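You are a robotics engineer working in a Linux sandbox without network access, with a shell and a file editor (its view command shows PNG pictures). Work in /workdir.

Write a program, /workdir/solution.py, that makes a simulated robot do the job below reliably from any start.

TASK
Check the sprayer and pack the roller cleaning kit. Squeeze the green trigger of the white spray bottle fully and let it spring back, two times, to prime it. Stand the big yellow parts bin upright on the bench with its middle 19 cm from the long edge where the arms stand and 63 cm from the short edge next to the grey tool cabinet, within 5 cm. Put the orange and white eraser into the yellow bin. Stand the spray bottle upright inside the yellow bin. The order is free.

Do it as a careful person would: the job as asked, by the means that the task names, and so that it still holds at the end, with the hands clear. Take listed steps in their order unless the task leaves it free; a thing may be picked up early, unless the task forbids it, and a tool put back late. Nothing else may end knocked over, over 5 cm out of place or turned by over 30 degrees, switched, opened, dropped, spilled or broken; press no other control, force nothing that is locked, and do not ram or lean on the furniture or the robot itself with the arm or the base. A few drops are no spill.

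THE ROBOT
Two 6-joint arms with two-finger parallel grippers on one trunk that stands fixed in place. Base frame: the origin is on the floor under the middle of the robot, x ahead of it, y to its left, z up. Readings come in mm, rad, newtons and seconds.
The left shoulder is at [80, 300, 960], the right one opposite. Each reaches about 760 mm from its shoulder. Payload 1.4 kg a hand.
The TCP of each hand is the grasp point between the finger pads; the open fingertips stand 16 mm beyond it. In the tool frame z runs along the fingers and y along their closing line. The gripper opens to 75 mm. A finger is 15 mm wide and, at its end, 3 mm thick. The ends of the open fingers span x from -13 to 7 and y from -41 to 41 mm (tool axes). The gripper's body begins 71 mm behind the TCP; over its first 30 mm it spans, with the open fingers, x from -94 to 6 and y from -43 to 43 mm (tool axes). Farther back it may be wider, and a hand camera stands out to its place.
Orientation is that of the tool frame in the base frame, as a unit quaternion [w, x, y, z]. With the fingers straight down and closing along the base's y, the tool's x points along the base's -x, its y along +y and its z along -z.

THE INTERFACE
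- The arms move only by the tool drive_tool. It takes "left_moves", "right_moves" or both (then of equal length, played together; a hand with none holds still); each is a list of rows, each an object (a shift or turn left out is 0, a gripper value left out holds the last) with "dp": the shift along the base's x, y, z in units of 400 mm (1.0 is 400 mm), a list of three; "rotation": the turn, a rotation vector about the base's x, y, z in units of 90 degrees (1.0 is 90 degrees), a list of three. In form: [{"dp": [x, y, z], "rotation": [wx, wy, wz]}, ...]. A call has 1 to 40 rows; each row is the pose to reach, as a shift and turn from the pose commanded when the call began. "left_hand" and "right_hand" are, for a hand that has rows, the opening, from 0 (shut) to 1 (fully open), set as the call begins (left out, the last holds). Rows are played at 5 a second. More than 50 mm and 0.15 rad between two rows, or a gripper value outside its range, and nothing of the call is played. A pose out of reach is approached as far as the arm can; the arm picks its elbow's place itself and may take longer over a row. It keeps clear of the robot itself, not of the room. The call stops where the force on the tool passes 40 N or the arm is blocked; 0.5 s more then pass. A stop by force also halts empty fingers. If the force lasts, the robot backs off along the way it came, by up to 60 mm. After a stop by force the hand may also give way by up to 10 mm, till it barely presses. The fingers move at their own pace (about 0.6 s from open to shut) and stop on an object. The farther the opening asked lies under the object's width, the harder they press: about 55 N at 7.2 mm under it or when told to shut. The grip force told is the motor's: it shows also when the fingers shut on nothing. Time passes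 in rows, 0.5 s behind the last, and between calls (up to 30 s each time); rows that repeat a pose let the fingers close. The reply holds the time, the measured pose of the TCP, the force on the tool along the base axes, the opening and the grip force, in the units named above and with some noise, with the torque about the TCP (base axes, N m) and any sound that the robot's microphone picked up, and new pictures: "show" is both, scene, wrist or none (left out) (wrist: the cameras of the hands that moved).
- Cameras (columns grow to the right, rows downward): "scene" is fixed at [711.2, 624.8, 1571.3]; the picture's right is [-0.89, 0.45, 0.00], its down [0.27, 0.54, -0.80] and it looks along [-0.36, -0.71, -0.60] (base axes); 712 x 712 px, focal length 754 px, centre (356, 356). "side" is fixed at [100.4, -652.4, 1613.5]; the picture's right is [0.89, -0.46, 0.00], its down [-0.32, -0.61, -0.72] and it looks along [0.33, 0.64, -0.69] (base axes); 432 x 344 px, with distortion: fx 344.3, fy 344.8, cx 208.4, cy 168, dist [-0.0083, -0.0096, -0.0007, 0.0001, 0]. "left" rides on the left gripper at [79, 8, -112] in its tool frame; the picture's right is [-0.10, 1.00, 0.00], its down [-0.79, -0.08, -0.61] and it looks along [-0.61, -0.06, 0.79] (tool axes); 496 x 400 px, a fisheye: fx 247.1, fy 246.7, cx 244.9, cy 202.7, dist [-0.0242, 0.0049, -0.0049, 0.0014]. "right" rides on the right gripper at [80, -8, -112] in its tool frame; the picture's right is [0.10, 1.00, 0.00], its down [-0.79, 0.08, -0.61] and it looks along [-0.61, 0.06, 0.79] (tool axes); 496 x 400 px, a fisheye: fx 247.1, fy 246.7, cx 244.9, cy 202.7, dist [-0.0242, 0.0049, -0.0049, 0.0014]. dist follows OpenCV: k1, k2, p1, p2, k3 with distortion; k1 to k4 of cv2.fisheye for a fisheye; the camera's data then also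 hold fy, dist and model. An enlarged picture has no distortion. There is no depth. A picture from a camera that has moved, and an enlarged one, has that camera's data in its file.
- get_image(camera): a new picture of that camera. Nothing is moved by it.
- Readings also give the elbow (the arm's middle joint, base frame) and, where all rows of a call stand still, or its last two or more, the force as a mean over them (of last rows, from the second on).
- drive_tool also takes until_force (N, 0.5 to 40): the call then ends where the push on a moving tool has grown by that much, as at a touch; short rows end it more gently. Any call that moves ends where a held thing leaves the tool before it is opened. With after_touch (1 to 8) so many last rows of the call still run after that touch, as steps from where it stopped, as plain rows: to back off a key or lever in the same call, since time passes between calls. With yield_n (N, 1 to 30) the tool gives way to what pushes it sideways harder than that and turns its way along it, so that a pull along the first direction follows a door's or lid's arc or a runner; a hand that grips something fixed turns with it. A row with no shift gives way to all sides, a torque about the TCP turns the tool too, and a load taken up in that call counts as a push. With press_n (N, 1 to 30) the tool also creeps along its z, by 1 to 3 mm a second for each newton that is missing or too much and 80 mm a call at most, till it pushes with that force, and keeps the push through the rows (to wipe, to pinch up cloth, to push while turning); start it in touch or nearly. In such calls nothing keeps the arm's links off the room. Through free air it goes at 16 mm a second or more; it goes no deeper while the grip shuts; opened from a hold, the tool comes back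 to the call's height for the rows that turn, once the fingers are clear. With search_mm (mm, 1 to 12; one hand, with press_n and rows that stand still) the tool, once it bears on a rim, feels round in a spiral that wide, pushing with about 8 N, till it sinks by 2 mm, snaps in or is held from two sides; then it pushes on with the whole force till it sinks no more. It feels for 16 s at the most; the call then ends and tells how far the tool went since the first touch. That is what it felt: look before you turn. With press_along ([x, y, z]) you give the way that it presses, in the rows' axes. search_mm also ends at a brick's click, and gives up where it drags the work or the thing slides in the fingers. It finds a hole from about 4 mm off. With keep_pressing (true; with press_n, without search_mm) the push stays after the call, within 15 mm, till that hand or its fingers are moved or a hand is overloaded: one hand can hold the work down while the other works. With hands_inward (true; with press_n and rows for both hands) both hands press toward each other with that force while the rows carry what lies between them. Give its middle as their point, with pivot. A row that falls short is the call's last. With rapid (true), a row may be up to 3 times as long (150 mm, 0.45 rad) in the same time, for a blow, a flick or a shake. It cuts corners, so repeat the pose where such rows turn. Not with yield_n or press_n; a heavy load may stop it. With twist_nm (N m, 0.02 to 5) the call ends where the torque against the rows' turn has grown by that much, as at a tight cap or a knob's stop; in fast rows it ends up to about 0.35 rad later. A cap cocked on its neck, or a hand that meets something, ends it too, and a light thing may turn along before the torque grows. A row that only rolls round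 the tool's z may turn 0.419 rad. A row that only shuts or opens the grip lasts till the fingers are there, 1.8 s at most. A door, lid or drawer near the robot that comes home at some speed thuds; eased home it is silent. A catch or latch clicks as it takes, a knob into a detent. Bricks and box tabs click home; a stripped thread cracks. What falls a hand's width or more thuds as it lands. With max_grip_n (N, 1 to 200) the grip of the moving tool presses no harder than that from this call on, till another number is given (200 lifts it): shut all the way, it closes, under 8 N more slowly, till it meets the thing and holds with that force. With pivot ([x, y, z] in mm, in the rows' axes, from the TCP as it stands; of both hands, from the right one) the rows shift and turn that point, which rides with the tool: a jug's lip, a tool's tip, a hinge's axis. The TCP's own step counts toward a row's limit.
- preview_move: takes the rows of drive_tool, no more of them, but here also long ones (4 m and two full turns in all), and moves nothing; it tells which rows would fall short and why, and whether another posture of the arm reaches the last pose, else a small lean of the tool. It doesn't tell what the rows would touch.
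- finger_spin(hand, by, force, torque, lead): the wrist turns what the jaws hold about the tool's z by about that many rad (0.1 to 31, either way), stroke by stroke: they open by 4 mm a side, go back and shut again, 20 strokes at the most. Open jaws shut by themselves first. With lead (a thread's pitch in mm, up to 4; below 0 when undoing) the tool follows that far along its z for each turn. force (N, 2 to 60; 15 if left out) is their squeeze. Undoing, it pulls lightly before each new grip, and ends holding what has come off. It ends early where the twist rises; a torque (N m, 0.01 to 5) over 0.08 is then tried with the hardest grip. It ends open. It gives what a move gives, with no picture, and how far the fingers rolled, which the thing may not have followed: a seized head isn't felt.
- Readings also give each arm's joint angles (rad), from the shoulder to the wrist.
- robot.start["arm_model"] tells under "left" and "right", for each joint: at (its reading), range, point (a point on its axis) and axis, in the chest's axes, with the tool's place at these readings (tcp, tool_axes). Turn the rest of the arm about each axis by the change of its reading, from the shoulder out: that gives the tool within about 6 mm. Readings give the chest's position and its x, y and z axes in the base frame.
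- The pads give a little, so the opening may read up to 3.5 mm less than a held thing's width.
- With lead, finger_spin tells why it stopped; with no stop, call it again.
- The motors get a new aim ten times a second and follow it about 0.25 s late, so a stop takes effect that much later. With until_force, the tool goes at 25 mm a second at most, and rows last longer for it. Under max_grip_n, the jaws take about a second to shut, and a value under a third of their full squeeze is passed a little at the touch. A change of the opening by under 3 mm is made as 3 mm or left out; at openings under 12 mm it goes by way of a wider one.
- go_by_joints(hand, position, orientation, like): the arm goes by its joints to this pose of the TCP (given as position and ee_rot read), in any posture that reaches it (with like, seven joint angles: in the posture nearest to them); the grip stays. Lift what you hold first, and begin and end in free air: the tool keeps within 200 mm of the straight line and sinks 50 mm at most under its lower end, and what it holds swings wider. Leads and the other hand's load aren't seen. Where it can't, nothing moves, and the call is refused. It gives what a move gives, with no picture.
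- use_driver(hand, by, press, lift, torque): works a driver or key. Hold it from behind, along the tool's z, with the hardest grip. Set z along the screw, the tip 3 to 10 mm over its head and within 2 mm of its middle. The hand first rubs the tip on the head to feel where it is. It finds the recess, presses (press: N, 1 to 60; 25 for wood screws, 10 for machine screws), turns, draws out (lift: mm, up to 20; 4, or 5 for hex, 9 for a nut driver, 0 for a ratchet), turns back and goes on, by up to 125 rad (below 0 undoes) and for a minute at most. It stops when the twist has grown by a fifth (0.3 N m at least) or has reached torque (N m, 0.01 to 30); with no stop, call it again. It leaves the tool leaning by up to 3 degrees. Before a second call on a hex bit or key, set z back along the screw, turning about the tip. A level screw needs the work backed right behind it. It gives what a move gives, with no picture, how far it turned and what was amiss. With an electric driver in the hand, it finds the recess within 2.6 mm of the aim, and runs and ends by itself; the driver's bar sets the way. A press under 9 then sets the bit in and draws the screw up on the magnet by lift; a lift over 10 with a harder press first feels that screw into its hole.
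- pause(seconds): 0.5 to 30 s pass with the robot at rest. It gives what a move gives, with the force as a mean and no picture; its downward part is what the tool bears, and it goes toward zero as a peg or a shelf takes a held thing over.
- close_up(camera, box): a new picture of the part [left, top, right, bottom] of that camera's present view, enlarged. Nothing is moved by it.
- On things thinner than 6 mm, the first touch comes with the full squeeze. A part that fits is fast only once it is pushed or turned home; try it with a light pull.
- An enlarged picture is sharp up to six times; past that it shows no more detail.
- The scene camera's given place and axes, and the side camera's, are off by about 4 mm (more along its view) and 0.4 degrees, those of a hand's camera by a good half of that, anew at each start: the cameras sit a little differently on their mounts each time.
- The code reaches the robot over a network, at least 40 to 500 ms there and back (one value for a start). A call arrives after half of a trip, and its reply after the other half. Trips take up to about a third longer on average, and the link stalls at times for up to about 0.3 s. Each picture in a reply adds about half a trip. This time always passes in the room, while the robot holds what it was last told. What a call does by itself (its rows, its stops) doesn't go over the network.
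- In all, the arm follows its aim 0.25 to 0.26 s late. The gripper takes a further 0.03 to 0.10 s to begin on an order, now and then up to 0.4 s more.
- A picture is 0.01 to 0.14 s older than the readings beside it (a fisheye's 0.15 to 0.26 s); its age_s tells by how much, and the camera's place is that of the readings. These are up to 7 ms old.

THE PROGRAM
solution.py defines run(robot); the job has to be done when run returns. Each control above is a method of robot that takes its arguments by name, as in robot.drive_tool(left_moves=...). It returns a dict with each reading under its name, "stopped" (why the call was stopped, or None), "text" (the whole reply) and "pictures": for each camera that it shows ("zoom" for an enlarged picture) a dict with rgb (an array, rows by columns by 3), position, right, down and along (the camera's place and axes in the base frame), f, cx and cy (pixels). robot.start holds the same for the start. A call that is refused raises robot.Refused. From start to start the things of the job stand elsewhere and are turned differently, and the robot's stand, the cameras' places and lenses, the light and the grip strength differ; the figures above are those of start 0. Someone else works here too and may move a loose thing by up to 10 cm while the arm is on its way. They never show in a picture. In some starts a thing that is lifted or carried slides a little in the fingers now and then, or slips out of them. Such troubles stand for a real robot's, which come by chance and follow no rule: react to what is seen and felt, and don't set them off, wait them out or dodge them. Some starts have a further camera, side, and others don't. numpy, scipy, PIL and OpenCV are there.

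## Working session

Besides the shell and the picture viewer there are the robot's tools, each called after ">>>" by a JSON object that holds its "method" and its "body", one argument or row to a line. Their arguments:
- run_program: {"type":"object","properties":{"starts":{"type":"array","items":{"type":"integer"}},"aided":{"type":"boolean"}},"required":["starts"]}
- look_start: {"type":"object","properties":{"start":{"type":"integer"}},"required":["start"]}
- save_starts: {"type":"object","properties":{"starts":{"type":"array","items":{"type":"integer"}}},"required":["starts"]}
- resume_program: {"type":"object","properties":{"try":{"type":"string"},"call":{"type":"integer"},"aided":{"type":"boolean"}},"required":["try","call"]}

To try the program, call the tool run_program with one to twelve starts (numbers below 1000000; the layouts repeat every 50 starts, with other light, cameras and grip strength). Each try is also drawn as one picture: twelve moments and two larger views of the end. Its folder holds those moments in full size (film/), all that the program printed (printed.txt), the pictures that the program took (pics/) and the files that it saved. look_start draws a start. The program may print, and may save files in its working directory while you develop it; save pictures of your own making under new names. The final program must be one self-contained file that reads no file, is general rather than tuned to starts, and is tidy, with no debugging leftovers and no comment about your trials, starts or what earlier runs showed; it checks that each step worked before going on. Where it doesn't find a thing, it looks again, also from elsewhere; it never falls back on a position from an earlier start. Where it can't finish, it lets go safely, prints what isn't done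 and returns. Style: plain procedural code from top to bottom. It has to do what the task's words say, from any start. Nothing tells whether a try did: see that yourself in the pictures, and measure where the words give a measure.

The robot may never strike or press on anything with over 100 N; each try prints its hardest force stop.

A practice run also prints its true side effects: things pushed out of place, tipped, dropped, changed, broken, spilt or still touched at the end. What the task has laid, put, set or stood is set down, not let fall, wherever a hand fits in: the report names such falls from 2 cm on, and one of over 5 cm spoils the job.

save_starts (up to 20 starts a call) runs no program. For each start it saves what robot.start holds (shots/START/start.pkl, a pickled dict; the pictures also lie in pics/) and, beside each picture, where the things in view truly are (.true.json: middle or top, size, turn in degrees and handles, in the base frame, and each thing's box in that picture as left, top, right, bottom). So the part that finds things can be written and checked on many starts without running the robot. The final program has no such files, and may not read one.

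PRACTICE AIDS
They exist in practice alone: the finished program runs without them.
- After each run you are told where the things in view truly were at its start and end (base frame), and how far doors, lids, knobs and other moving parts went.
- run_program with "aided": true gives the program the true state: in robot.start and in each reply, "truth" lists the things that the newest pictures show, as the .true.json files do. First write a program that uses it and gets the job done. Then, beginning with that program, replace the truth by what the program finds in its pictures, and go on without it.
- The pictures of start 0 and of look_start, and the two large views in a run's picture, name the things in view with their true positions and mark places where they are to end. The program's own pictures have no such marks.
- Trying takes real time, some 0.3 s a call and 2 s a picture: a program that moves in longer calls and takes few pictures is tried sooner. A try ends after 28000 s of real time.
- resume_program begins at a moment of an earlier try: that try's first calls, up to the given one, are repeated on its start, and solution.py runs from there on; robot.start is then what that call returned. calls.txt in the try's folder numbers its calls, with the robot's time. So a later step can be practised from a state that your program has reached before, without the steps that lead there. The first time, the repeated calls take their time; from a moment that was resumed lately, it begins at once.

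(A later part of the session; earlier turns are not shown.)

```bash
cd /workdir && ls runs | tail -20 && cat runs/012_start59/dbg.txt | head -150
```

```text
011_start14
011_start15
011_start16
011_start17
011_start18
011_start19
011_start5
011_start8
012_start14
012_start18
012_start50
012_start51
012_start52
012_start53
012_start54
012_start55
012_start56
012_start57
012_start58
012_start59
    t3 l [ 293.  300. 1070.] err [-1.7  0.3 -0.4] [-0.   0.3  0.1] lead [ 2. -0.  0.] F [2. 1. 3.] op 75.0  
    t6 r [ 294. -300. 1070.] err [-0.6  0.3  0.1] [-0.   0.6  0.1] lead [ 1. -0. -0.] F [ 0. -0.  2.] op 75.0  
    t10 l [ 294.  300. 1071.] err [-1.5 -0.1  0.6] [-0.2  0.8 -0.1] lead [ 2.  0. -1.] F [1. 0. 1.] op 75.0  
mount [-0.4 -2.1 -1.3]
    t14 l [ 295.  300. 1068.] err [-0.1  0.6 -2.4] [ 0.3 -0.2 -0. ] lead [ 0. -1.  2.] F [-2. -2. -5.] op 75.0  
  #1 scene bin [ 531.6 -320.1  860.1] y-180 lean [0. 0.] s 0.97 T [530, -320] y-90.0 t0 z860.0
  #3 scene sprayer [543.9 119.4 860. ] y64 lean [-0. -0.] s 0.93 T [547, 111] y-117.0 t0 z860.0
    t20 r [ 395. -480. 1042.] err [-0.5  0.2  1.8] [-0.4 -0.2 -0.2] lead [ 1. -0. -2.] F [-4.  3. -4.] op 75.0  
    t23 r [ 294. -301. 1070.] err [-1.2 -1.   0.4] [0.1 0.3 0.3] lead [ 1.  1. -0.] F [ 2. -1.  4.] op 75.0  
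  #5 scene bin [ 531.5 -320.1  860.1] y-180 lean [0. 0.] s 0.97 T [530, -320] y-90.0 t0 z860.0
short edge: bin score 0.974169741697417 [-0.2 -8.8  2.7] (array([ 493.9, -756.8,  860. ]), array([ 1., -0.,  0.]), np.int64(45))
nearer 14 [ 574.  -126.8  860. ]
short edge [ 529.5 -757.   860. ] GOAL [ 563.3 -117.9  860. ]
    t26 r [ 281. -221. 1070.] err [ 0.1 -1.1  0.2] [-0.1  0.1 -0.3] lead [-0.  1. -0.] F [-1. -1.  1.] op 75.0  
  #7 scene eraser [418.   -4.7 860. ] y-63 lean [-0.  0.] s 0.96 T [418, -7] y-63.0 t0 z860.0
easiest sprayer 30.88610250943949 (array([ -0.,   6., 200.]), array([ 0., -1.,  0.]))
park at [577.4 420.6 860. ] 58.152734477584794 [7, 7, 8, 8, 8, 7, 9, 8, 8, 8, 8, 7]
    t31 l [ 459.  164. 1064.] err [1.7 2.2 4.3] [-0.2  0.   0.6] lead [-2. -2. -4.] F [0. 2. 3.] op 75.0  
    t33 l [ 459.  164. 1064.]  lead [-2. -2. -4.] F [ 1. -0.  1.] op 52.1  
  #8 left sprayer [540.7 105.6 872.4] y62 lean [0.  1.8] s 0.84 T [547, 111] y-117.0 t0 z860.0
  home_in 15 off [ -8.1 -14.4   2.7] [ 1.8 -0.7 -1.6]
    t35 l [ 455.  152. 1066.] err [-0.3  1.7 -6. ] [0.6 0.3 0.1] lead [ 0. -2.  6.] F [-0.  1. -3.] op 52.1  
  #9 left sprayer [540.5 106.4 872.2] y62 lean [-0.1  2. ] s 0.83 T [547, 111] y-117.0 t0 z860.0
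  home_in 15 off [-5.8 -0.1  0.6] [ 0.6 -0.7 -0.5]
  home_in 4 off [-5.5 -0.7 55.6] [ 0.6 -0.7 -0.5]
    t38 l [ 502.  128. 1069.] err [-2.3  2.5 -2.9] [ 0.4  0.4 -0.1] lead [ 2. -2.  3.] F [-4.  2.  0.] op 52.1  
    t40 l [ 505.  126. 1074.] err [ 0.8 -0.   1.9] [-0.  -0.1  0.1] lead [ 2. -2.  1.] F [-1.  0.  0.] op 52.1  
  #10 left sprayer [540.5 108.4 871.2] y62 lean [-0.2  1.7] s 0.79 T [547, 111] y-117.0 t0 z860.0
  home_in 4 off [ 2.8  1.5 -1.7] [0.1 0.2 0.2]
    t42 l [ 533.  112. 1072.] err [-2.4  1.2  1.3] [-0.2 -0.1 -0.1] lead [ 2. -1. -1.] F [-3.  2. -1.] op 52.1  
    t44 l [ 535.  112. 1071.] err [-0.5  0.5 -0.2] [-0.   0.1 -0. ] lead [ 3. -2. -1.] F [-3.  1. -1.] op 52.1  
  #11 SEAT s 0.68 [ 0.1 -2.  -0.2] [ 1.6 -1.1 -1.2] grip [ 0. -1.] T [547, 111] y-117.0 t0 z860.0
    t46 l [ 535.  112. 1071.]  lead [ 2. -2. -1.] F [-4.  2.  0.] op 32.8  
    t50 l [ 536.  112. 1075.] err [0.6 0.7 4. ] [-0.2 -0.5  0.1] lead [-1. -0. 85.] F [ 1. -1. -7.] op 32.8  
    t52 l [ 536.  112. 1097.] err [  0.8   0.6 -11.4] [0.4 1.3 0.1] lead [ -5.   1. 102.] F [  0.   0. -12.] op 32.8  
    t54 l [ 535.  112. 1106.] err [ 0.1  0.3 -3.2] [0.3 0.8 0.1] lead [ -7.   1. 106.] F [  0.   0. -11.] op 32.8  
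  #12 SEAT s 0.69 [-0.2 -1.9 -0.2] [ 1.6 -0.4  0.6] grip [ 0. -1.] T [545, 111] y-117.0 t2 z889.0
    t60 l [ 570.  422. 1110.] err [-2.8 -2.   1. ] [0.  0.2 0.4] lead [ 1.  1. 58.] F [ -5.  -3. -10.] op 32.8  
  #13 SEAT s 0.76 [ 0.9 -3.4  1.3] [ 2.8 -0.8  5.3] grip [ 0. -1.] T [584, 419] y-120.0 t1 z899.0
    t62 l [ 574.  424. 1100.] err [1.3 0.2 2.6] [-0.2  0.3  0. ] lead [ 0.  1. 55.] F [-2. -2. -8.] op 32.8  
    t65 l [ 573.  424. 1070.] err [ 0.7 -0.6 17.9] [ 0.6 -1.5 -0.3] lead [ 2.  2. 39.] F [ 2.  1. -2.] op 32.8  
    t68 l [ 573.  424. 1068.] err [ 0.3  0.5 -2. ] [-0.4  0.5  0.3] lead [-0. -0.  2.] F [-1. -1.  0.] op 32.8  
  #14 REST [ 1.  -0.1 -3.1] T [589, 421] y-120.0 t1 z860.0
    t69 l [ 574.  425. 1068.] err [ 0.7  0.8 -0.1] [-0.3  0.2  0.4] lead [-1. -1.  0.] F [ 0. -0. -1.] op 32.8  
    t72 l [ 574.  425. 1067.]  lead [-1. -1.  0.] F [-0. -1.  0.] op 51.7  
  #15 left sprayer [580.9 422.3 867.7] y58 lean [ 0.4 -1.8] s 0.68 T [590, 423] y-120.0 t0 z860.0
    t75 l [ 501.  473. 1063.] err [ 1.7 -0.1 -4.6] [-0.7  0.9  0.2] lead [-2.  0.  5.] F [4. 2. 0.] op 51.7  
easiest sprayer 13.933526797356716 (array([ 14.5,   6. , 200. ]), array([ 0., -1.,  0.]))
    t76 l [ 505.  483. 1066.] err [-2.7 -2.8  5.6] [ 0.7 -0.6 -0.1] lead [ 1.  3. -1.] F [-2. -3.  1.] op 51.7  
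    t79 l [ 505.  482. 1066.]  lead [ 1.  4. -1.] F [ 1. -1.  1.] op 74.8  
  #16 left sprayer [580.  421.3 866.7] y58 lean [-0.  -1.2] s 0.84 T [590, 423] y-120.0 t0 z860.0
  home_in 15 off [-1.   2.4 -0.1] [-0.2  0.8  0.1]
  home_in 4 off [-0.8  2.7 54.9] [-0.2  0.8  0.1]
    t82 l [ 549.  455. 1069.] err [-3.5 -0.3  2.5] [-0.  -0.5 -0.3] lead [ 4.  0. -2.] F [-4. -2. -0.] op 74.8  
    t83 l [ 554.  455. 1067.] err [ 1.5 -0.6 -0.1] [0.2 0.1 0.1] lead [ 2.  1. -2.] F [-4. -1. -0.] op 74.8  
  #17 left sprayer [581.  421.  867.5] y58 lean [-0.1 -1.1] s 0.82 T [590, 423] y-120.0 t0 z860.0
  home_in 4 off [-0.9  0.1 -0.5] [ 0.2 -0.4 -0.1]
    t86 l [ 580.  436. 1071.] err [-3.3 -0.3  3.2] [ 0.4 -0.2 -0.1] lead [ 3.  0. -3.] F [-4. -2. -0.] op 74.8  
    t87 l [ 584.  437. 1065.] err [ 0.3  0.3 -2.1] [-0.5  0.4 -0.2] lead [ 3. -0. -1.] F [ 1. -0.  0.] op 74.8  
    t90 l [ 583.  434. 1065.]  lead [ 4.  3. -0.] F [-2.  0.  2.] op 51.9  click
trigger [0.61, 0.65, 0.68] 20.0
    t93 l [ 585.  436. 1067.]  lead [ 2.  1. -2.] F [-1. -0.  1.] op 75.0  
trigger [0.7, 0.55, 0.46] -0.0
    t96 l [ 584.  434. 1066.]  lead [ 3.  3. -1.] F [-5. -2. -0.] op 52.1  click
trigger [0.65, 0.68, 0.7] 20.0
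    t100 l [ 584.  435. 1066.]  lead [ 3.  2. -1.] F [ 0.  0. -1.] op 75.0  
trigger [0.67, 0.52, 0.43] -0.0
  #22 left sprayer [581.6 423.6 867.6] y61 lean [-0.1 -0.7] s 0.67 T [590, 424] y-118.0 t0 z860.0
    t104 l [ 508.  485. 1063.] err [ 3.4  1.4 -4.2] [0.1 0.3 0. ] lead [-3. -1.  4.] F [ 4.  2. -2.] op 75.0  
easiest eraser 43.2214120896258 (array([ 5.3,  0. , 18.7]), array([ 0.6,  0. , -0.8]))
    t111 l [394.  32. 946.] err [-5.5  1.9  1.1] [0.6 0.1 0.5] lead [ 6. -2. -1.] F [-4.  2. -1.] op 75.0  
    t113 l [396.  32. 946.]  lead [ 4. -1. -1.] F [-2.  2. -1.] op 50.0  
  #23 left eraser [417.   -8.9 867.9] y-62 lean [0.6 2.2] s 0.93 T [418, -7] y-63.0 t0 z860.0
  home_in 15 off [-8.6 -0.6 -2.1] [ 0.9 -2.2 -2. ]
  home_in 4 off [-9.1 -0.3 47.9] [ 0.9 -2.2 -2. ]
    t116 l [409.   4. 912.] err [-2.3  3.   0.6] [ 0.6  0.1 -0.2] lead [ 2. -3. -1.] F [-4.  2. -1.] op 50.0  
  #24 left eraser [414.7 -11.3 867.2] y-62 lean [0.7 2.6] s 0.92 T [418, -7] y-63.0 t0 z860.0
  home_in 4 off [-3.1 -2.4  3.8] [ 0.5 -0.8 -0. ]
    t117 l [412.  -1. 913.] err [ 2.2 -0.   2.2] [ 0.  -0.6  0.3] lead [ 0. -3. -3.] F [-0.  2.  0.] op 50.0  
  #25 left eraser [414.2 -11.4 867.5] y-62 lean [0.8 2.6] s 0.93 T [418, -7] y-63.0 t0 z860.0
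  home_in 4 off [ 2.1 -2.3  0.8] [ 0.7  0.2 -0. ]
    t120 l [414. -11. 887.] err [-2.5  4.7  0.9] [0.4 0.3 0.1] lead [ 3. -5. -1.] F [-3.  2.  1.] op 50.0  
    t121 l [417. -18. 887.] err [ 0.7 -2.4  0.9] [-0.2 -0.3  0. ] lead [ 2. -2. -2.] F [-3.  1.  1.] op 50.0  
    t122 l [418. -18. 887.] err [ 1.7 -2.4  1.2] [-0.4 -0.4  0. ] lead [ 0.  0. -3.] F [ 0. -1.  1.] op 50.0  
    t124 l [417. -17. 886.] err [ 0.3 -0.5  0.1] [-0.1 -0.   0.2] lead [-0.  1. -3.] F [-1.  1.  1.] op 50.0  
    t126 l [417. -17. 886.]  lead [ 0.  1. -3.] F [-1.  0.  2.] op 21.0  
    t128 l [414. -15. 913.] err [ -2.2   2.  -10.9] [0.9 1.  0. ] lead [ 2. -2. 11.] F [ 1.  0. -2.] op 21.0  
    t130 l [417. -18. 926.] err [ 0.4 -0.7  1.4] [0.1 0.  0. ] lead [ 2. -1. 10.] F [ 0.  0. -3.] op 21.0  
    t133 l [462. 192. 913.] err [ 0.3 -1.4 -3.5] [ 0.   0.7 -0.2] lead [-0.  1.  3.] F [ 4. -1.  0.] op 21.0  
bin plan [7] [ 563.3 -117.9  860. ] -179.68118516971532 140.3112586807059 9.912959747957446
    t136 r [ 410. -393. 1030.] err [-2.7  0.4 -1.5] [-0.2  0.4 -0.1] lead [ 3. -0.  2.] F [-1.  1. -1.] op 75.0  
    t138 r [ 410. -393. 1029.]  lead [ 2. -1.  2.] F [-3.  1. -3.] op 50.0  
  #26 right bin [ 530.4 -324.4  866.9] y-179 lean [-0.4  0.7] s 0.96 T [530, -320] y-90.0 t0 z860.0
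  home_in 8 off [-7.6 -6.6 -5. ] [-0.1 -0.8 -1.1]
    t140 r [ 415. -399. 1038.] err [2.2 0.2 0.1] [-0.2 -0.3 -0.4] lead [ 0. -1.  2.] F [-1.  2. -2.] op 50.0  
  #27 right bin [ 530.4 -323.9  865.2] y-180 lean [-0.8  0.5] s 0.95 T [530, -320] y-90.0 t0 z860.0
  home_in 8 off [ 3.5  2.1 -0.9] [-0.  -0.1  0.6]
    t144 r [ 464. -398.  981.] err [-0.8 -1.3  3.6] [-0.1 -0.1  0.3] lead [ 1.  1. -4.] F [-0. -2.  2.] op 50.0  
    t146 r [ 465. -397.  980.]  lead [-0.  0. -3.] F [ 1. -2.  3.] op 2.7  
    t148 r [ 466. -397.  981.] err [0.3 0.3 1.1] [ 0.1 -0.3  0. ] lead [10. -3. 16.] F [ 1. -1. -1.] op 2.7  
    t151 r [ 468. -400. 1021.] err [ 2.8 -2.9  3. ] [-1.1 -1.   0. ] lead [ 6.  1. 14.] F [ 1. -0. -0.] op 0.0 stopped in row 7 (right hand): the held thing left the tool; the commanded pose is now the measured one 
TROUBLE the right arm was stopped in row 7 (right hand): the held thing left the tool; the commanded pose is now the measured one
    t152 l [461. 193. 913.] err [-0.4 -0.8 -3.6] [ 0.1  0.9 -0.2] lead [1. 2. 8.] F [ 3. -1.  0.] op 21.0  
    t154 r [ 468. -400. 1021.] err [0. 0. 0.] [0. 0. 0.] lead [0. 0. 0.] F [ 0.  0. -1.] op 0.0  
    t156 r [ 468. -400. 1021.]  lead [ 0.  0. -0.] F [ 1. -1.  2.] op 39.9  
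    t158 r [ 408. -400. 1081.] err [ 2.7 -0.4 -4.3] [ 0.3  0.4 -0.4] lead [-3.  0.  4.] F [ 0.  2. -2.] op 39.9  
    t161 r [ 284. -220. 1074.] err [ 2.9 -0.3  4.2] [ 0.5 -0.5  0.1] lead [-3.  0. -4.] F [ 2. -1.  1.] op 39.9  
  #28 scene bin [ 516.8 -326.4  860.1] y179 lean [0. 0.] s 0.97 T [516, -326] y-91.0 t0 z860.0
  #29 scene sprayer [639.3 106.4 860. ] y93 lean [ 0. -0.] s 0.18 T [590, 424] y-118.0 t0 z860.0
  #30 side sprayer none T [590, 424] y-118.0 t0 z860.0
    t165 r [ 288. -239. 1102.] err [1.2 0.1 2.1] [-0.1 -0.   0.1] lead [-1. -0. -2.] F [-1.  1.  1.] op 39.9  
  #32 right sprayer [724.7 631.4 870.7] y56 lean [-1.9  0.2] s 0.68 T [590, 424] y-118.0 t0 z860.0
    t171 r [ 282. -221. 1069.] err [ 1.3 -0.5 -0.7] [ 0.1 -0.5 -0.1] lead [-1.  0.  1.] F [-1. -2. -5.] op 39.9  
    t174 r [ 227. -135. 1102.] err [ 1.  -1.1  2.4] [ 0.2  0.1 -0.2] lead [-1.  1. -2.] F [-2.  0.  4.] op 39.9  
  #33 right sprayer none T [590, 424] y-118.0 t0 z860.0
    t177 r [ 283. -219. 1069.] err [ 2.   1.2 -0.7] [ 0.2 -0.4  0.3] lead [-2. -1.  1.] F [-1.  1. -3.] op 39.9  
    t180 r [ 282. -379. 1102.] err [1.4 1.9 2.5] [-0.2  0.   0.4] lead [-1. -2. -2.] F [0. 1. 2.] op 39.9  
  #34 right sprayer none T [590, 424] y-118.0 t0 z860.0
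    t184 r [ 283. -221. 1069.] err [ 1.6 -0.9 -0.6] [ 0.4 -0.6 -0.1] lead [-2.  1.  1.] F [-2. -1. -3.] op 39.9  
TROUBLE the sprayer was not found
    t185 l [462. 194. 916.] err [ 0.4 -0.2 -0.5] [-0.1 -0.2  0.1] lead [1. 2. 8.] F [ 5. -2.  0.] op 21.0  
  #35 scene bin [ 516.6 -326.4  860.1] y179 lean [0. 0.] s 0.96 T [516, -326] y-91.0 t0 z860.0
  #36 scene sprayer [663.8 120.9 860. ] y101 lean [-0. -0.] s 0.17 T [590, 424] y-118.0 t0 z860.0
  #37 side sprayer none T [590, 424] y-118.0 t0 z860.0
    t189 r [ 287. -240. 1102.] err [-0.4 -0.1  2.1] [-0.1  0.1  0.1] lead [ 0.  0. -2.] F [0. 0. 2.] op 39.9  
  #39 right sprayer [743.4 660.1 823.2] y68 lean [-2.5 -2.5] s 0.76 T [590, 424] y-118.0 t0 z860.0
    t195 r [ 282. -220. 1070.] err [ 1.4 -0.1 -0.5] [ 0.3 -0.3 -0. ] lead [-1.  0.  0.] F [-2. -1. -5.] op 39.9  
    t198 r [ 227. -136. 1102.] err [ 0.8 -1.8  1.9] [ 0.   0.1 -0.2] lead [-1.  2. -2.] F [ 1. -1.  3.] op 39.9  
  #41 right sprayer [784.5 665.1 875.8] y69 lean [-0.9 -0.3] s 0.29 T [590, 424] y-118.0 t0 z860.0
    t203 r [ 281. -219. 1070.] err [-0.1  1.5  0.1] [ 0.3 -0.2  0.4] lead [ 0. -2. -0.] F [-1. -0. -4.] op 39.9  
    t206 r [ 282. -380. 1102.] err [0.7 1.1 1.6] [-0.2  0.2  0.4] lead [-1. -1. -2.] F [1. 2. 2.] op 39.9  
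  #42 right sprayer none T [590, 424] y-118.0 t0 z860.0
    t210 r [ 282. -221. 1069.] err [ 1.4 -0.5 -1.2] [ 0.2 -0.3 -0.2] lead [-1.  0.  1.] F [-0. -2. -4.] op 39.9  
bin plan [7] [ 563.3 -117.9  860. ] 179.30925285862614 140.31125868070586 9.912959747957446
    t212 r [ 395. -396. 1033.] err [-1.4  2.2  1.6] [-0.1 -0.2 -0.3] lead [ 1. -2. -2.] F [-2.  1.  0.] op 39.9  
    t214 r [ 395. -396. 1032.]  lead [ 1. -2. -1.] F [-1.  1.  0.] op 50.0  
  #43 right bin [ 516.1 -329.9  866.4] y-180 lean [-0.5  0.8] s 0.96 T [516, -326] y-91.0 t0 z860.0
  home_in 8 off [-5.3 -7.5 -2.8] [-0.2 -0.6 -1.3]
    t216 r [ 398. -405. 1037.] err [ 0.7 -1.5 -1.1] [-0.1 -0.3 -0.1] lead [ 1. -1.  0.] F [-3.  2. -2.] op 50.0  
  #44 right bin [ 515.7 -330.6  866.2] y180 lean [-0.6  0.7] s 0.95 T [516, -326] y-91.0 t0 z860.0
  home_in 8 off [ 0.8  2.3 -2. ] [0.3 0.2 0.6]
    t220 r [ 450. -403.  984.] err [ 0.2 -0.5  6.1] [ 0.  -0.8  0.7] lead [-0.  1. -6.] F [-1.  1.  2.] op 50.0  
    t221 r [ 450. -404.  979.] err [ 0.8 -0.6  0.5] [-0.1 -0.1 -0.5] lead [-1.  1. -7.] F [ 0. -2.  3.] op 50.0  
    t224 r [ 451. -402.  978.]  lead [-1. -1. -6.] F [ 0. -2.  2.] op 2.7  
    t226 r [ 451. -401.  979.] err [0.6 0.4 1.3] [ 0.1 -0.3  0. ] lead [10. -3. 15.] F [-3. -0. -5.] op 2.7  
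    t228 r [ 448. -403. 1007.] err [-2.9 -1.9 -8.7] [-0.5  1.6  0. ] lead [12. -0. 25.] F [-1. -1. -6.] op 2.7  
    t229 r [ 449. -403. 1015.] err [-1.3 -1.3 -0.7] [-0.6  0.6 -0.1] lead [13.  1. 27.] F [ 4. -2. -2.] op 2.7  
    t234 r [ 460. -133. 1012.] err [-7.8 -0.9 -3.9] [-0.4  2.4  1. ] lead [13.  1. 17.] F [-4. -4. -6.] op 2.7  
    t236 r [ 461. -132.  993.] err [-7.  -0.5 -3.3] [-0.5  2.7  0.9] lead [13.  1. 16.] F [ 2.  1. -2.] op 2.7  
    t237 r [ 468. -131.  994.] err [ 0.5  0.5 -2.8] [-0.3  0.5  0.3] lead [13.  0. 20.] F [ 3.  3. -2.] op 2.7  
```

```bash
cd /workdir && cat src/p1_head.py src/p4_arm.py
```

```text
"""Prime the spray bottle and pack it, with the eraser, into the yellow parts bin.

Lengths are in mm and angles in degrees unless a name says otherwise. A pose is a 4 x 4
matrix in the base frame. Things are found by fitting coloured solid models to the pictures.
"""
import itertools

import cv2
import numpy as np
from scipy.spatial import ConvexHull
from scipy.spatial.transform import Rotation

BENCH_Z = 860.0
BENCH_TOP = 40.0
GOAL_FROM_LONG_EDGE = 190.0
GOAL_FROM_SHORT_EDGE = 630.0
UP = np.array([0.0, 0.0, 1.0])


# ---------------------------------------------------------------- poses

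def turn(vector):
    """Rotation matrix of a rotation vector given in degrees."""
    return Rotation.from_rotvec(np.radians(np.asarray(vector, float))).as_matrix()


def turn_vector(matrix):
    return np.degrees(Rotation.from_matrix(matrix).as_rotvec())


def make_pose(position, axes=np.eye(3)):
    pose = np.eye(4)
    pose[:3, :3] = axes
    pose[:3, 3] = position
    return pose


def shifted(pose, shift):
    return make_pose(pose[:3, 3] + shift, pose[:3, :3])


def backed(pose, distance):
    """A tool pose drawn back along its fingers."""
    return shifted(pose, -distance * pose[:3, 2])


def apply(pose, points):
    return np.asarray(points, float) @ pose[:3, :3].T + pose[:3, 3]


def unit(vectors):
    return vectors / np.maximum(np.linalg.norm(vectors, axis=-1, keepdims=True), 1e-9)


def heading(vector):
    return float(np.degrees(np.arctan2(vector[1], vector[0])))


def direction(azimuth):
    return turn(UP * azimuth)[:, 0]


def wrap(angle, period=360.0):
    return (angle + period / 2) % period - period / 2


def lean(pose):
    """How far a thing's own z axis is from the vertical."""
    return float(np.degrees(np.arccos(np.clip(pose[2, 2], -1, 1))))


def upright(pose, about):
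    """The pose turned about a point by the least that stands it upright."""
    axes = turn(unit(np.cross(pose[:3, 2], UP)) * lean(pose))
    return make_pose(about - axes @ about, axes) @ pose


def level_gap(first, second):
    return float(np.linalg.norm((first - second)[:2, 3]))


def near(first, second, allowed):
    """Whether two poses are within so many mm, and as many degrees less a third."""
    return (np.linalg.norm((first - second)[:3, 3]) < allowed
            and np.linalg.norm(turn_vector(first[:3, :3] @ second[:3, :3].T)) < allowed / 1.5)


def best_of(options):
    """The first of the (thing, score) pairs with the highest score."""
    return max(options, key=lambda option: option[1])


def hand_axes(azimuth, dip, roll=0.0):
    """Tool axes with the fingers pointing along azimuth, dip below the horizon."""
    return turn(UP * azimuth) @ turn([0, 90 + dip, 0]) @ turn(UP * roll)


# ---------------------------------------------------------------- arms

JOINTS = [0, 1, 3, 4, 5, 6]
STIFFNESS_NM = np.array([65.0, 65.0, 60.0, 9.0, 9.0, 9.0])
DROOP = 3.0
HAND_BALLS = np.array([(79, 0, -112, 24), (45, 0, -112, 10), (-43, 0, -100, 36), (-43, 0, -135, 36),
                       (-43, 0, -170, 36), (-100, 0, -167, 42)]
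                      + [(x, y, -68, 20) for x in (-80, -42, -6) for y in (-38, 0, 38)], float)


class Failed(Exception):
    """A step could not be done."""


def joints_now(cell, hand):
    return np.array(cell["now"][hand + "_joint angles"])[JOINTS]


def tool_now(cell, hand):
    w, x, y, z = cell["now"][hand + "_ee_rot"]
    return make_pose(cell["now"][hand + "_position"], Rotation.from_quat([x, y, z, w]).as_matrix())


def opening_now(cell, hand):
    return cell["now"][hand + "_opening"]


def read_arm(start, hand):
    model = start["arm_model"][hand]
    chest = make_pose(start["chest position"], np.array(start["chest axes"]).T)
    return {"at": np.array(model["at"])[JOINTS], "range": np.array(model["range"])[JOINTS],
            "points": apply(chest, np.array(model["point"])[JOINTS]),
            "axes": unit(np.array(model["axis"])[JOINTS]) @ chest[:3, :3].T,
            "tool": chest @ make_pose(model["tcp"], Rotation.from_matrix(np.array(model["tool_axes"]).T).as_matrix())}


def forward(arm, joints):
    """The tool's pose at these joint angles, with each joint's place and axis."""
    moved, points, axes = np.eye(4), [], []
    turns = Rotation.from_rotvec(arm["axes"] * (joints - arm["at"])[:, None]).as_matrix()
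    for point, axis, rotation in zip(arm["points"], arm["axes"], turns):
        points.append(apply(moved, point))
        axes.append(moved[:3, :3] @ axis)
        moved = moved @ make_pose(point - rotation @ point, rotation)
    return moved @ arm["tool"], np.array(points), np.array(axes)


def inverse(arm, target, joints=None):
    """Joint angles that reach the target, and the room left: degrees to a stop or mm to full stretch (-1: none)."""
    low, high = arm["range"].T
    if joints is None:
        swing = np.radians(heading(target[:3, 3] - arm["points"][0])) * arm["axes"][0, 2]
        joints = np.array([swing, 0.3, 1.5, 0.3, 1.57, 0.0])
    for _ in range(30):
        tool, points, axes = forward(arm, joints)
        error = np.r_[target[:3, 3] - tool[:3, 3], 3.5 * turn_vector(target[:3, :3] @ tool[:3, :3].T)]
        if np.linalg.norm(error) < 0.5:
            upper, lower, span = np.linalg.norm(points[[2, 3, 3]] - points[[1, 2, 1]], axis=1)
            return joints, min(np.degrees(np.minimum(joints - low, high - joints).min()), upper + lower - span)
        slopes = np.vstack([np.cross(axes, tool[:3, 3] - points).T, 200 * axes.T])
        change = slopes.T @ np.linalg.solve(slopes @ slopes.T + 100 * np.eye(6), error)
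        joints = np.clip(joints + change / max(1.0, np.abs(change).max() / 0.5), low, high)
    return joints, -1.0


def clearance(arm, joints, obstacles):
    """The least gap of hand and forearm (fingers aside) from the bench and from (model, pose) obstacles."""
    tool, points, _ = forward(arm, joints)
    centres = np.vstack([apply(tool, HAND_BALLS[:, :3]), np.linspace(points[2], points[3], 6)])
    radii = np.r_[HAND_BALLS[:, 3], [38] * 5, 46]
    gaps = [centres[:, 2] - BENCH_Z] + [distance_to(model, pose, centres) for model, pose in obstacles]
    return float((np.min(gaps, axis=0) - radii).min())


def ease(arm, poses, obstacles=()):
    """How much room a run of poses leaves, at the joints' stops and at obstacles: under 0 it is not possible."""
    joints, least = None, np.inf
    for pose in poses:
        joints, slack = inverse(arm, pose, joints)
        least = min(least, slack, clearance(arm, joints, obstacles))
        if slack < 0:
            break
    return least


def between(first, second, part):
    change = turn_vector(second[:3, :3] @ first[:3, :3].T)
    return make_pose(first[:3, 3] + part * (second - first)[:3, 3], turn(part * change) @ first[:3, :3])


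def spaced(poses, step):
    """Rows along a run of poses: at most step mm apart, gathering and losing speed smoothly."""
    lengths = [max(np.linalg.norm((b - a)[:3, 3]) / step, 1e-6,
                   np.linalg.norm(turn_vector(b[:3, :3] @ a[:3, :3].T)) / min(7.0, 0.25 * step))
               for a, b in zip(poses, poses[1:])]
    marks = np.r_[0, np.cumsum(lengths)]
    count = int(np.ceil(marks[-1])) + 2 if marks[-1] > 0.5 else 1
    speeds = np.minimum(1.0, np.minimum(np.arange(1, count + 1), np.arange(count, 0, -1)) / 3)
    places = np.interp(np.cumsum(speeds) / speeds.sum() * marks[-1], marks, np.arange(len(poses)))
    index = np.minimum(places.astype(int), len(poses) - 2)
    return [between(poses[k], poses[k + 1], place - k) for k, place in zip(index, places)]


def braced(arm, pose, load_n):
    """The pose to command so that the soft arm holds this pose under a load."""
    if load_n == 0:
        return pose
    joints = inverse(arm, pose)[0]
    tool, points, axes = forward(arm, joints)
    torques = np.cross(axes, tool[:3, 3] - points)[:, 2] * load_n / 1000
    return forward(arm, joints + torques / STIFFNESS_NM)[0] @ np.linalg.inv(tool) @ pose


def drive(cell, hand, commands):
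    """Play a run of commanded poses. Raises Failed if the robot stops short."""
    commands = commands + commands[-1:]
    while commands:
        batch, commands, origin = commands[:40], commands[40:], cell["commands"][hand]
        moves = [{"dp": ((row - origin)[:3, 3] / 400).tolist(),
                  "rotation": (turn_vector(row[:3, :3] @ origin[:3, :3].T) / 90).tolist()} for row in batch]
        cell["now"] = cell["robot"].drive_tool(**{hand + "_moves": moves})
        cell["commands"][hand] = batch[-1]
        if any("out of reach" in reading for reading in cell["now"]):
            cell["commands"][hand] = braced(cell["arms"][hand], tool_now(cell, hand), cell["loads"][hand])
            note('OUT OF REACH', [v for k, v in cell["now"].items() if "out of reach" in k])  #DBG
        note_move(cell, hand, moves[-1])  #DBG
        if cell["now"]["stopped"]:
            cell["commands"][hand] = tool_now(cell, hand)
            raise Failed(f"the {hand} arm was {cell['now']['stopped']}")


def follow(cell, hand, poses, step, keep_lead):
    """Move the tool through the poses. The command's lead over the tool is kept, or fades on the way."""
    rows = [braced(cell["arms"][hand], row, cell["loads"][hand])
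            for row in [tool_now(cell, hand)] + spaced([tool_now(cell, hand)] + list(poses), step)]
    command = cell["commands"][hand]
    lead = np.r_[(command - rows[0])[:3, 3], turn_vector(command[:3, :3] @ rows[0][:3, :3].T)]
    parts = np.ones(len(rows)) if keep_lead else np.linspace(1, 0, len(rows))
    cell["target"] = poses[-1]  #DBG
    drive(cell, hand, [nudged(row, part * lead, np.zeros(3)) for row, part in zip(rows, parts)][1:])


def go(cell, hand, poses, step=35.0, within=None):
    """Move the tool through the poses; with within, correct until the readings are that near to the last."""
    follow(cell, hand, poses, step, near(tool_now(cell, hand), poses[-1], 15))
    for _ in range(4 if within else 0):
        if not near(tool_now(cell, hand), poses[-1], within):
            follow(cell, hand, poses[-1:], step, True)


def bear(cell, hand, load_n):
    """Take up a load without moving; with none, hand all over to what is below and press on nothing."""
    cell["loads"][hand] = load_n
    cell["target"] = tool_now(cell, hand)  #DBG
    drive(cell, hand, spaced([cell["commands"][hand], braced(cell["arms"][hand], tool_now(cell, hand), load_n)], 10))


def set_fingers(cell, hand, opening, rows=5):
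    """Open or shut the fingers with the arm at rest. Gives the opening that they come to."""
    cell["now"] = cell["robot"].drive_tool(**{hand + "_moves": [{"dp": [0, 0, 0]}] * rows,
                                              hand + "_hand": opening / 75})
    note_move(cell, hand, None)  #DBG
    return opening_now(cell, hand)


def tucked(cell, hand, azimuth=0.0, dip=55.0, height=210.0, reach=235.0):
    """A pose with the hand drawn back toward its shoulder, clear of all that stands on the bench."""
    foot = cell["arms"][hand]["points"][0] * [1, 1, 0]
    return make_pose(foot + reach * direction(azimuth) + UP * (BENCH_Z + height), hand_axes(azimuth, dip))


def tuck(cell, hand):
    azimuth = 0.0 if cell["goal"] is None else bearing(cell, hand, cell["goal"][:3, 3])
    if not near(tool_now(cell, hand), tucked(cell, hand, azimuth), 12):
        travel(cell, hand, tucked(cell, hand, azimuth))


def bearing(cell, hand, point):
    return heading(point - cell["arms"][hand]["points"][0])


def obstacles_but(cell, *names):
    return [(MODELS[name], pose) for name, pose in cell["places"].items() if name not in names + ("eraser",)]


def travel(cell, hand, target, step=40.0, within=None):
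    """Go to a pose by the joints, straight or by way of the tucked pose, whichever keeps clear of things."""
    arm, obstacles = cell["arms"][hand], obstacles_but(cell)
    start, (end, slack) = joints_now(cell, hand), inverse(arm, target)
    if slack < 0:
        raise Failed(f"a pose is out of the {hand} arm's reach")
    here, there = (inverse(arm, tucked(cell, hand, bearing(cell, hand, pose[:3, 3])))[0]
                   for pose in (tool_now(cell, hand), target))
    routes = []
    for detour, stations in enumerate(([start, end], [start, there, end], [start, here, there, end])):
        route = np.vstack([np.linspace(a, b, 11)[1:] for a, b in zip(stations, stations[1:])])
        poses = [forward(arm, joints)[0] for joints in route]
        gaps = [clearance(arm, joints, obstacles) for joints in route]
        for pose in poses:
            tips = apply(pose, [(0, -40, 10), (0, 40, 10), (-30, -45, -25), (-30, 45, -25)])
            gaps += [tips[:, 2].min() - BENCH_Z] + [distance_to(*obstacle, tips).min() for obstacle in obstacles]
        routes.append((min(min(gaps), 35) - 4 * detour, poses))
    go(cell, hand, max(routes, key=lambda route: route[0])[1][:-1] + [target], step, within)
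```

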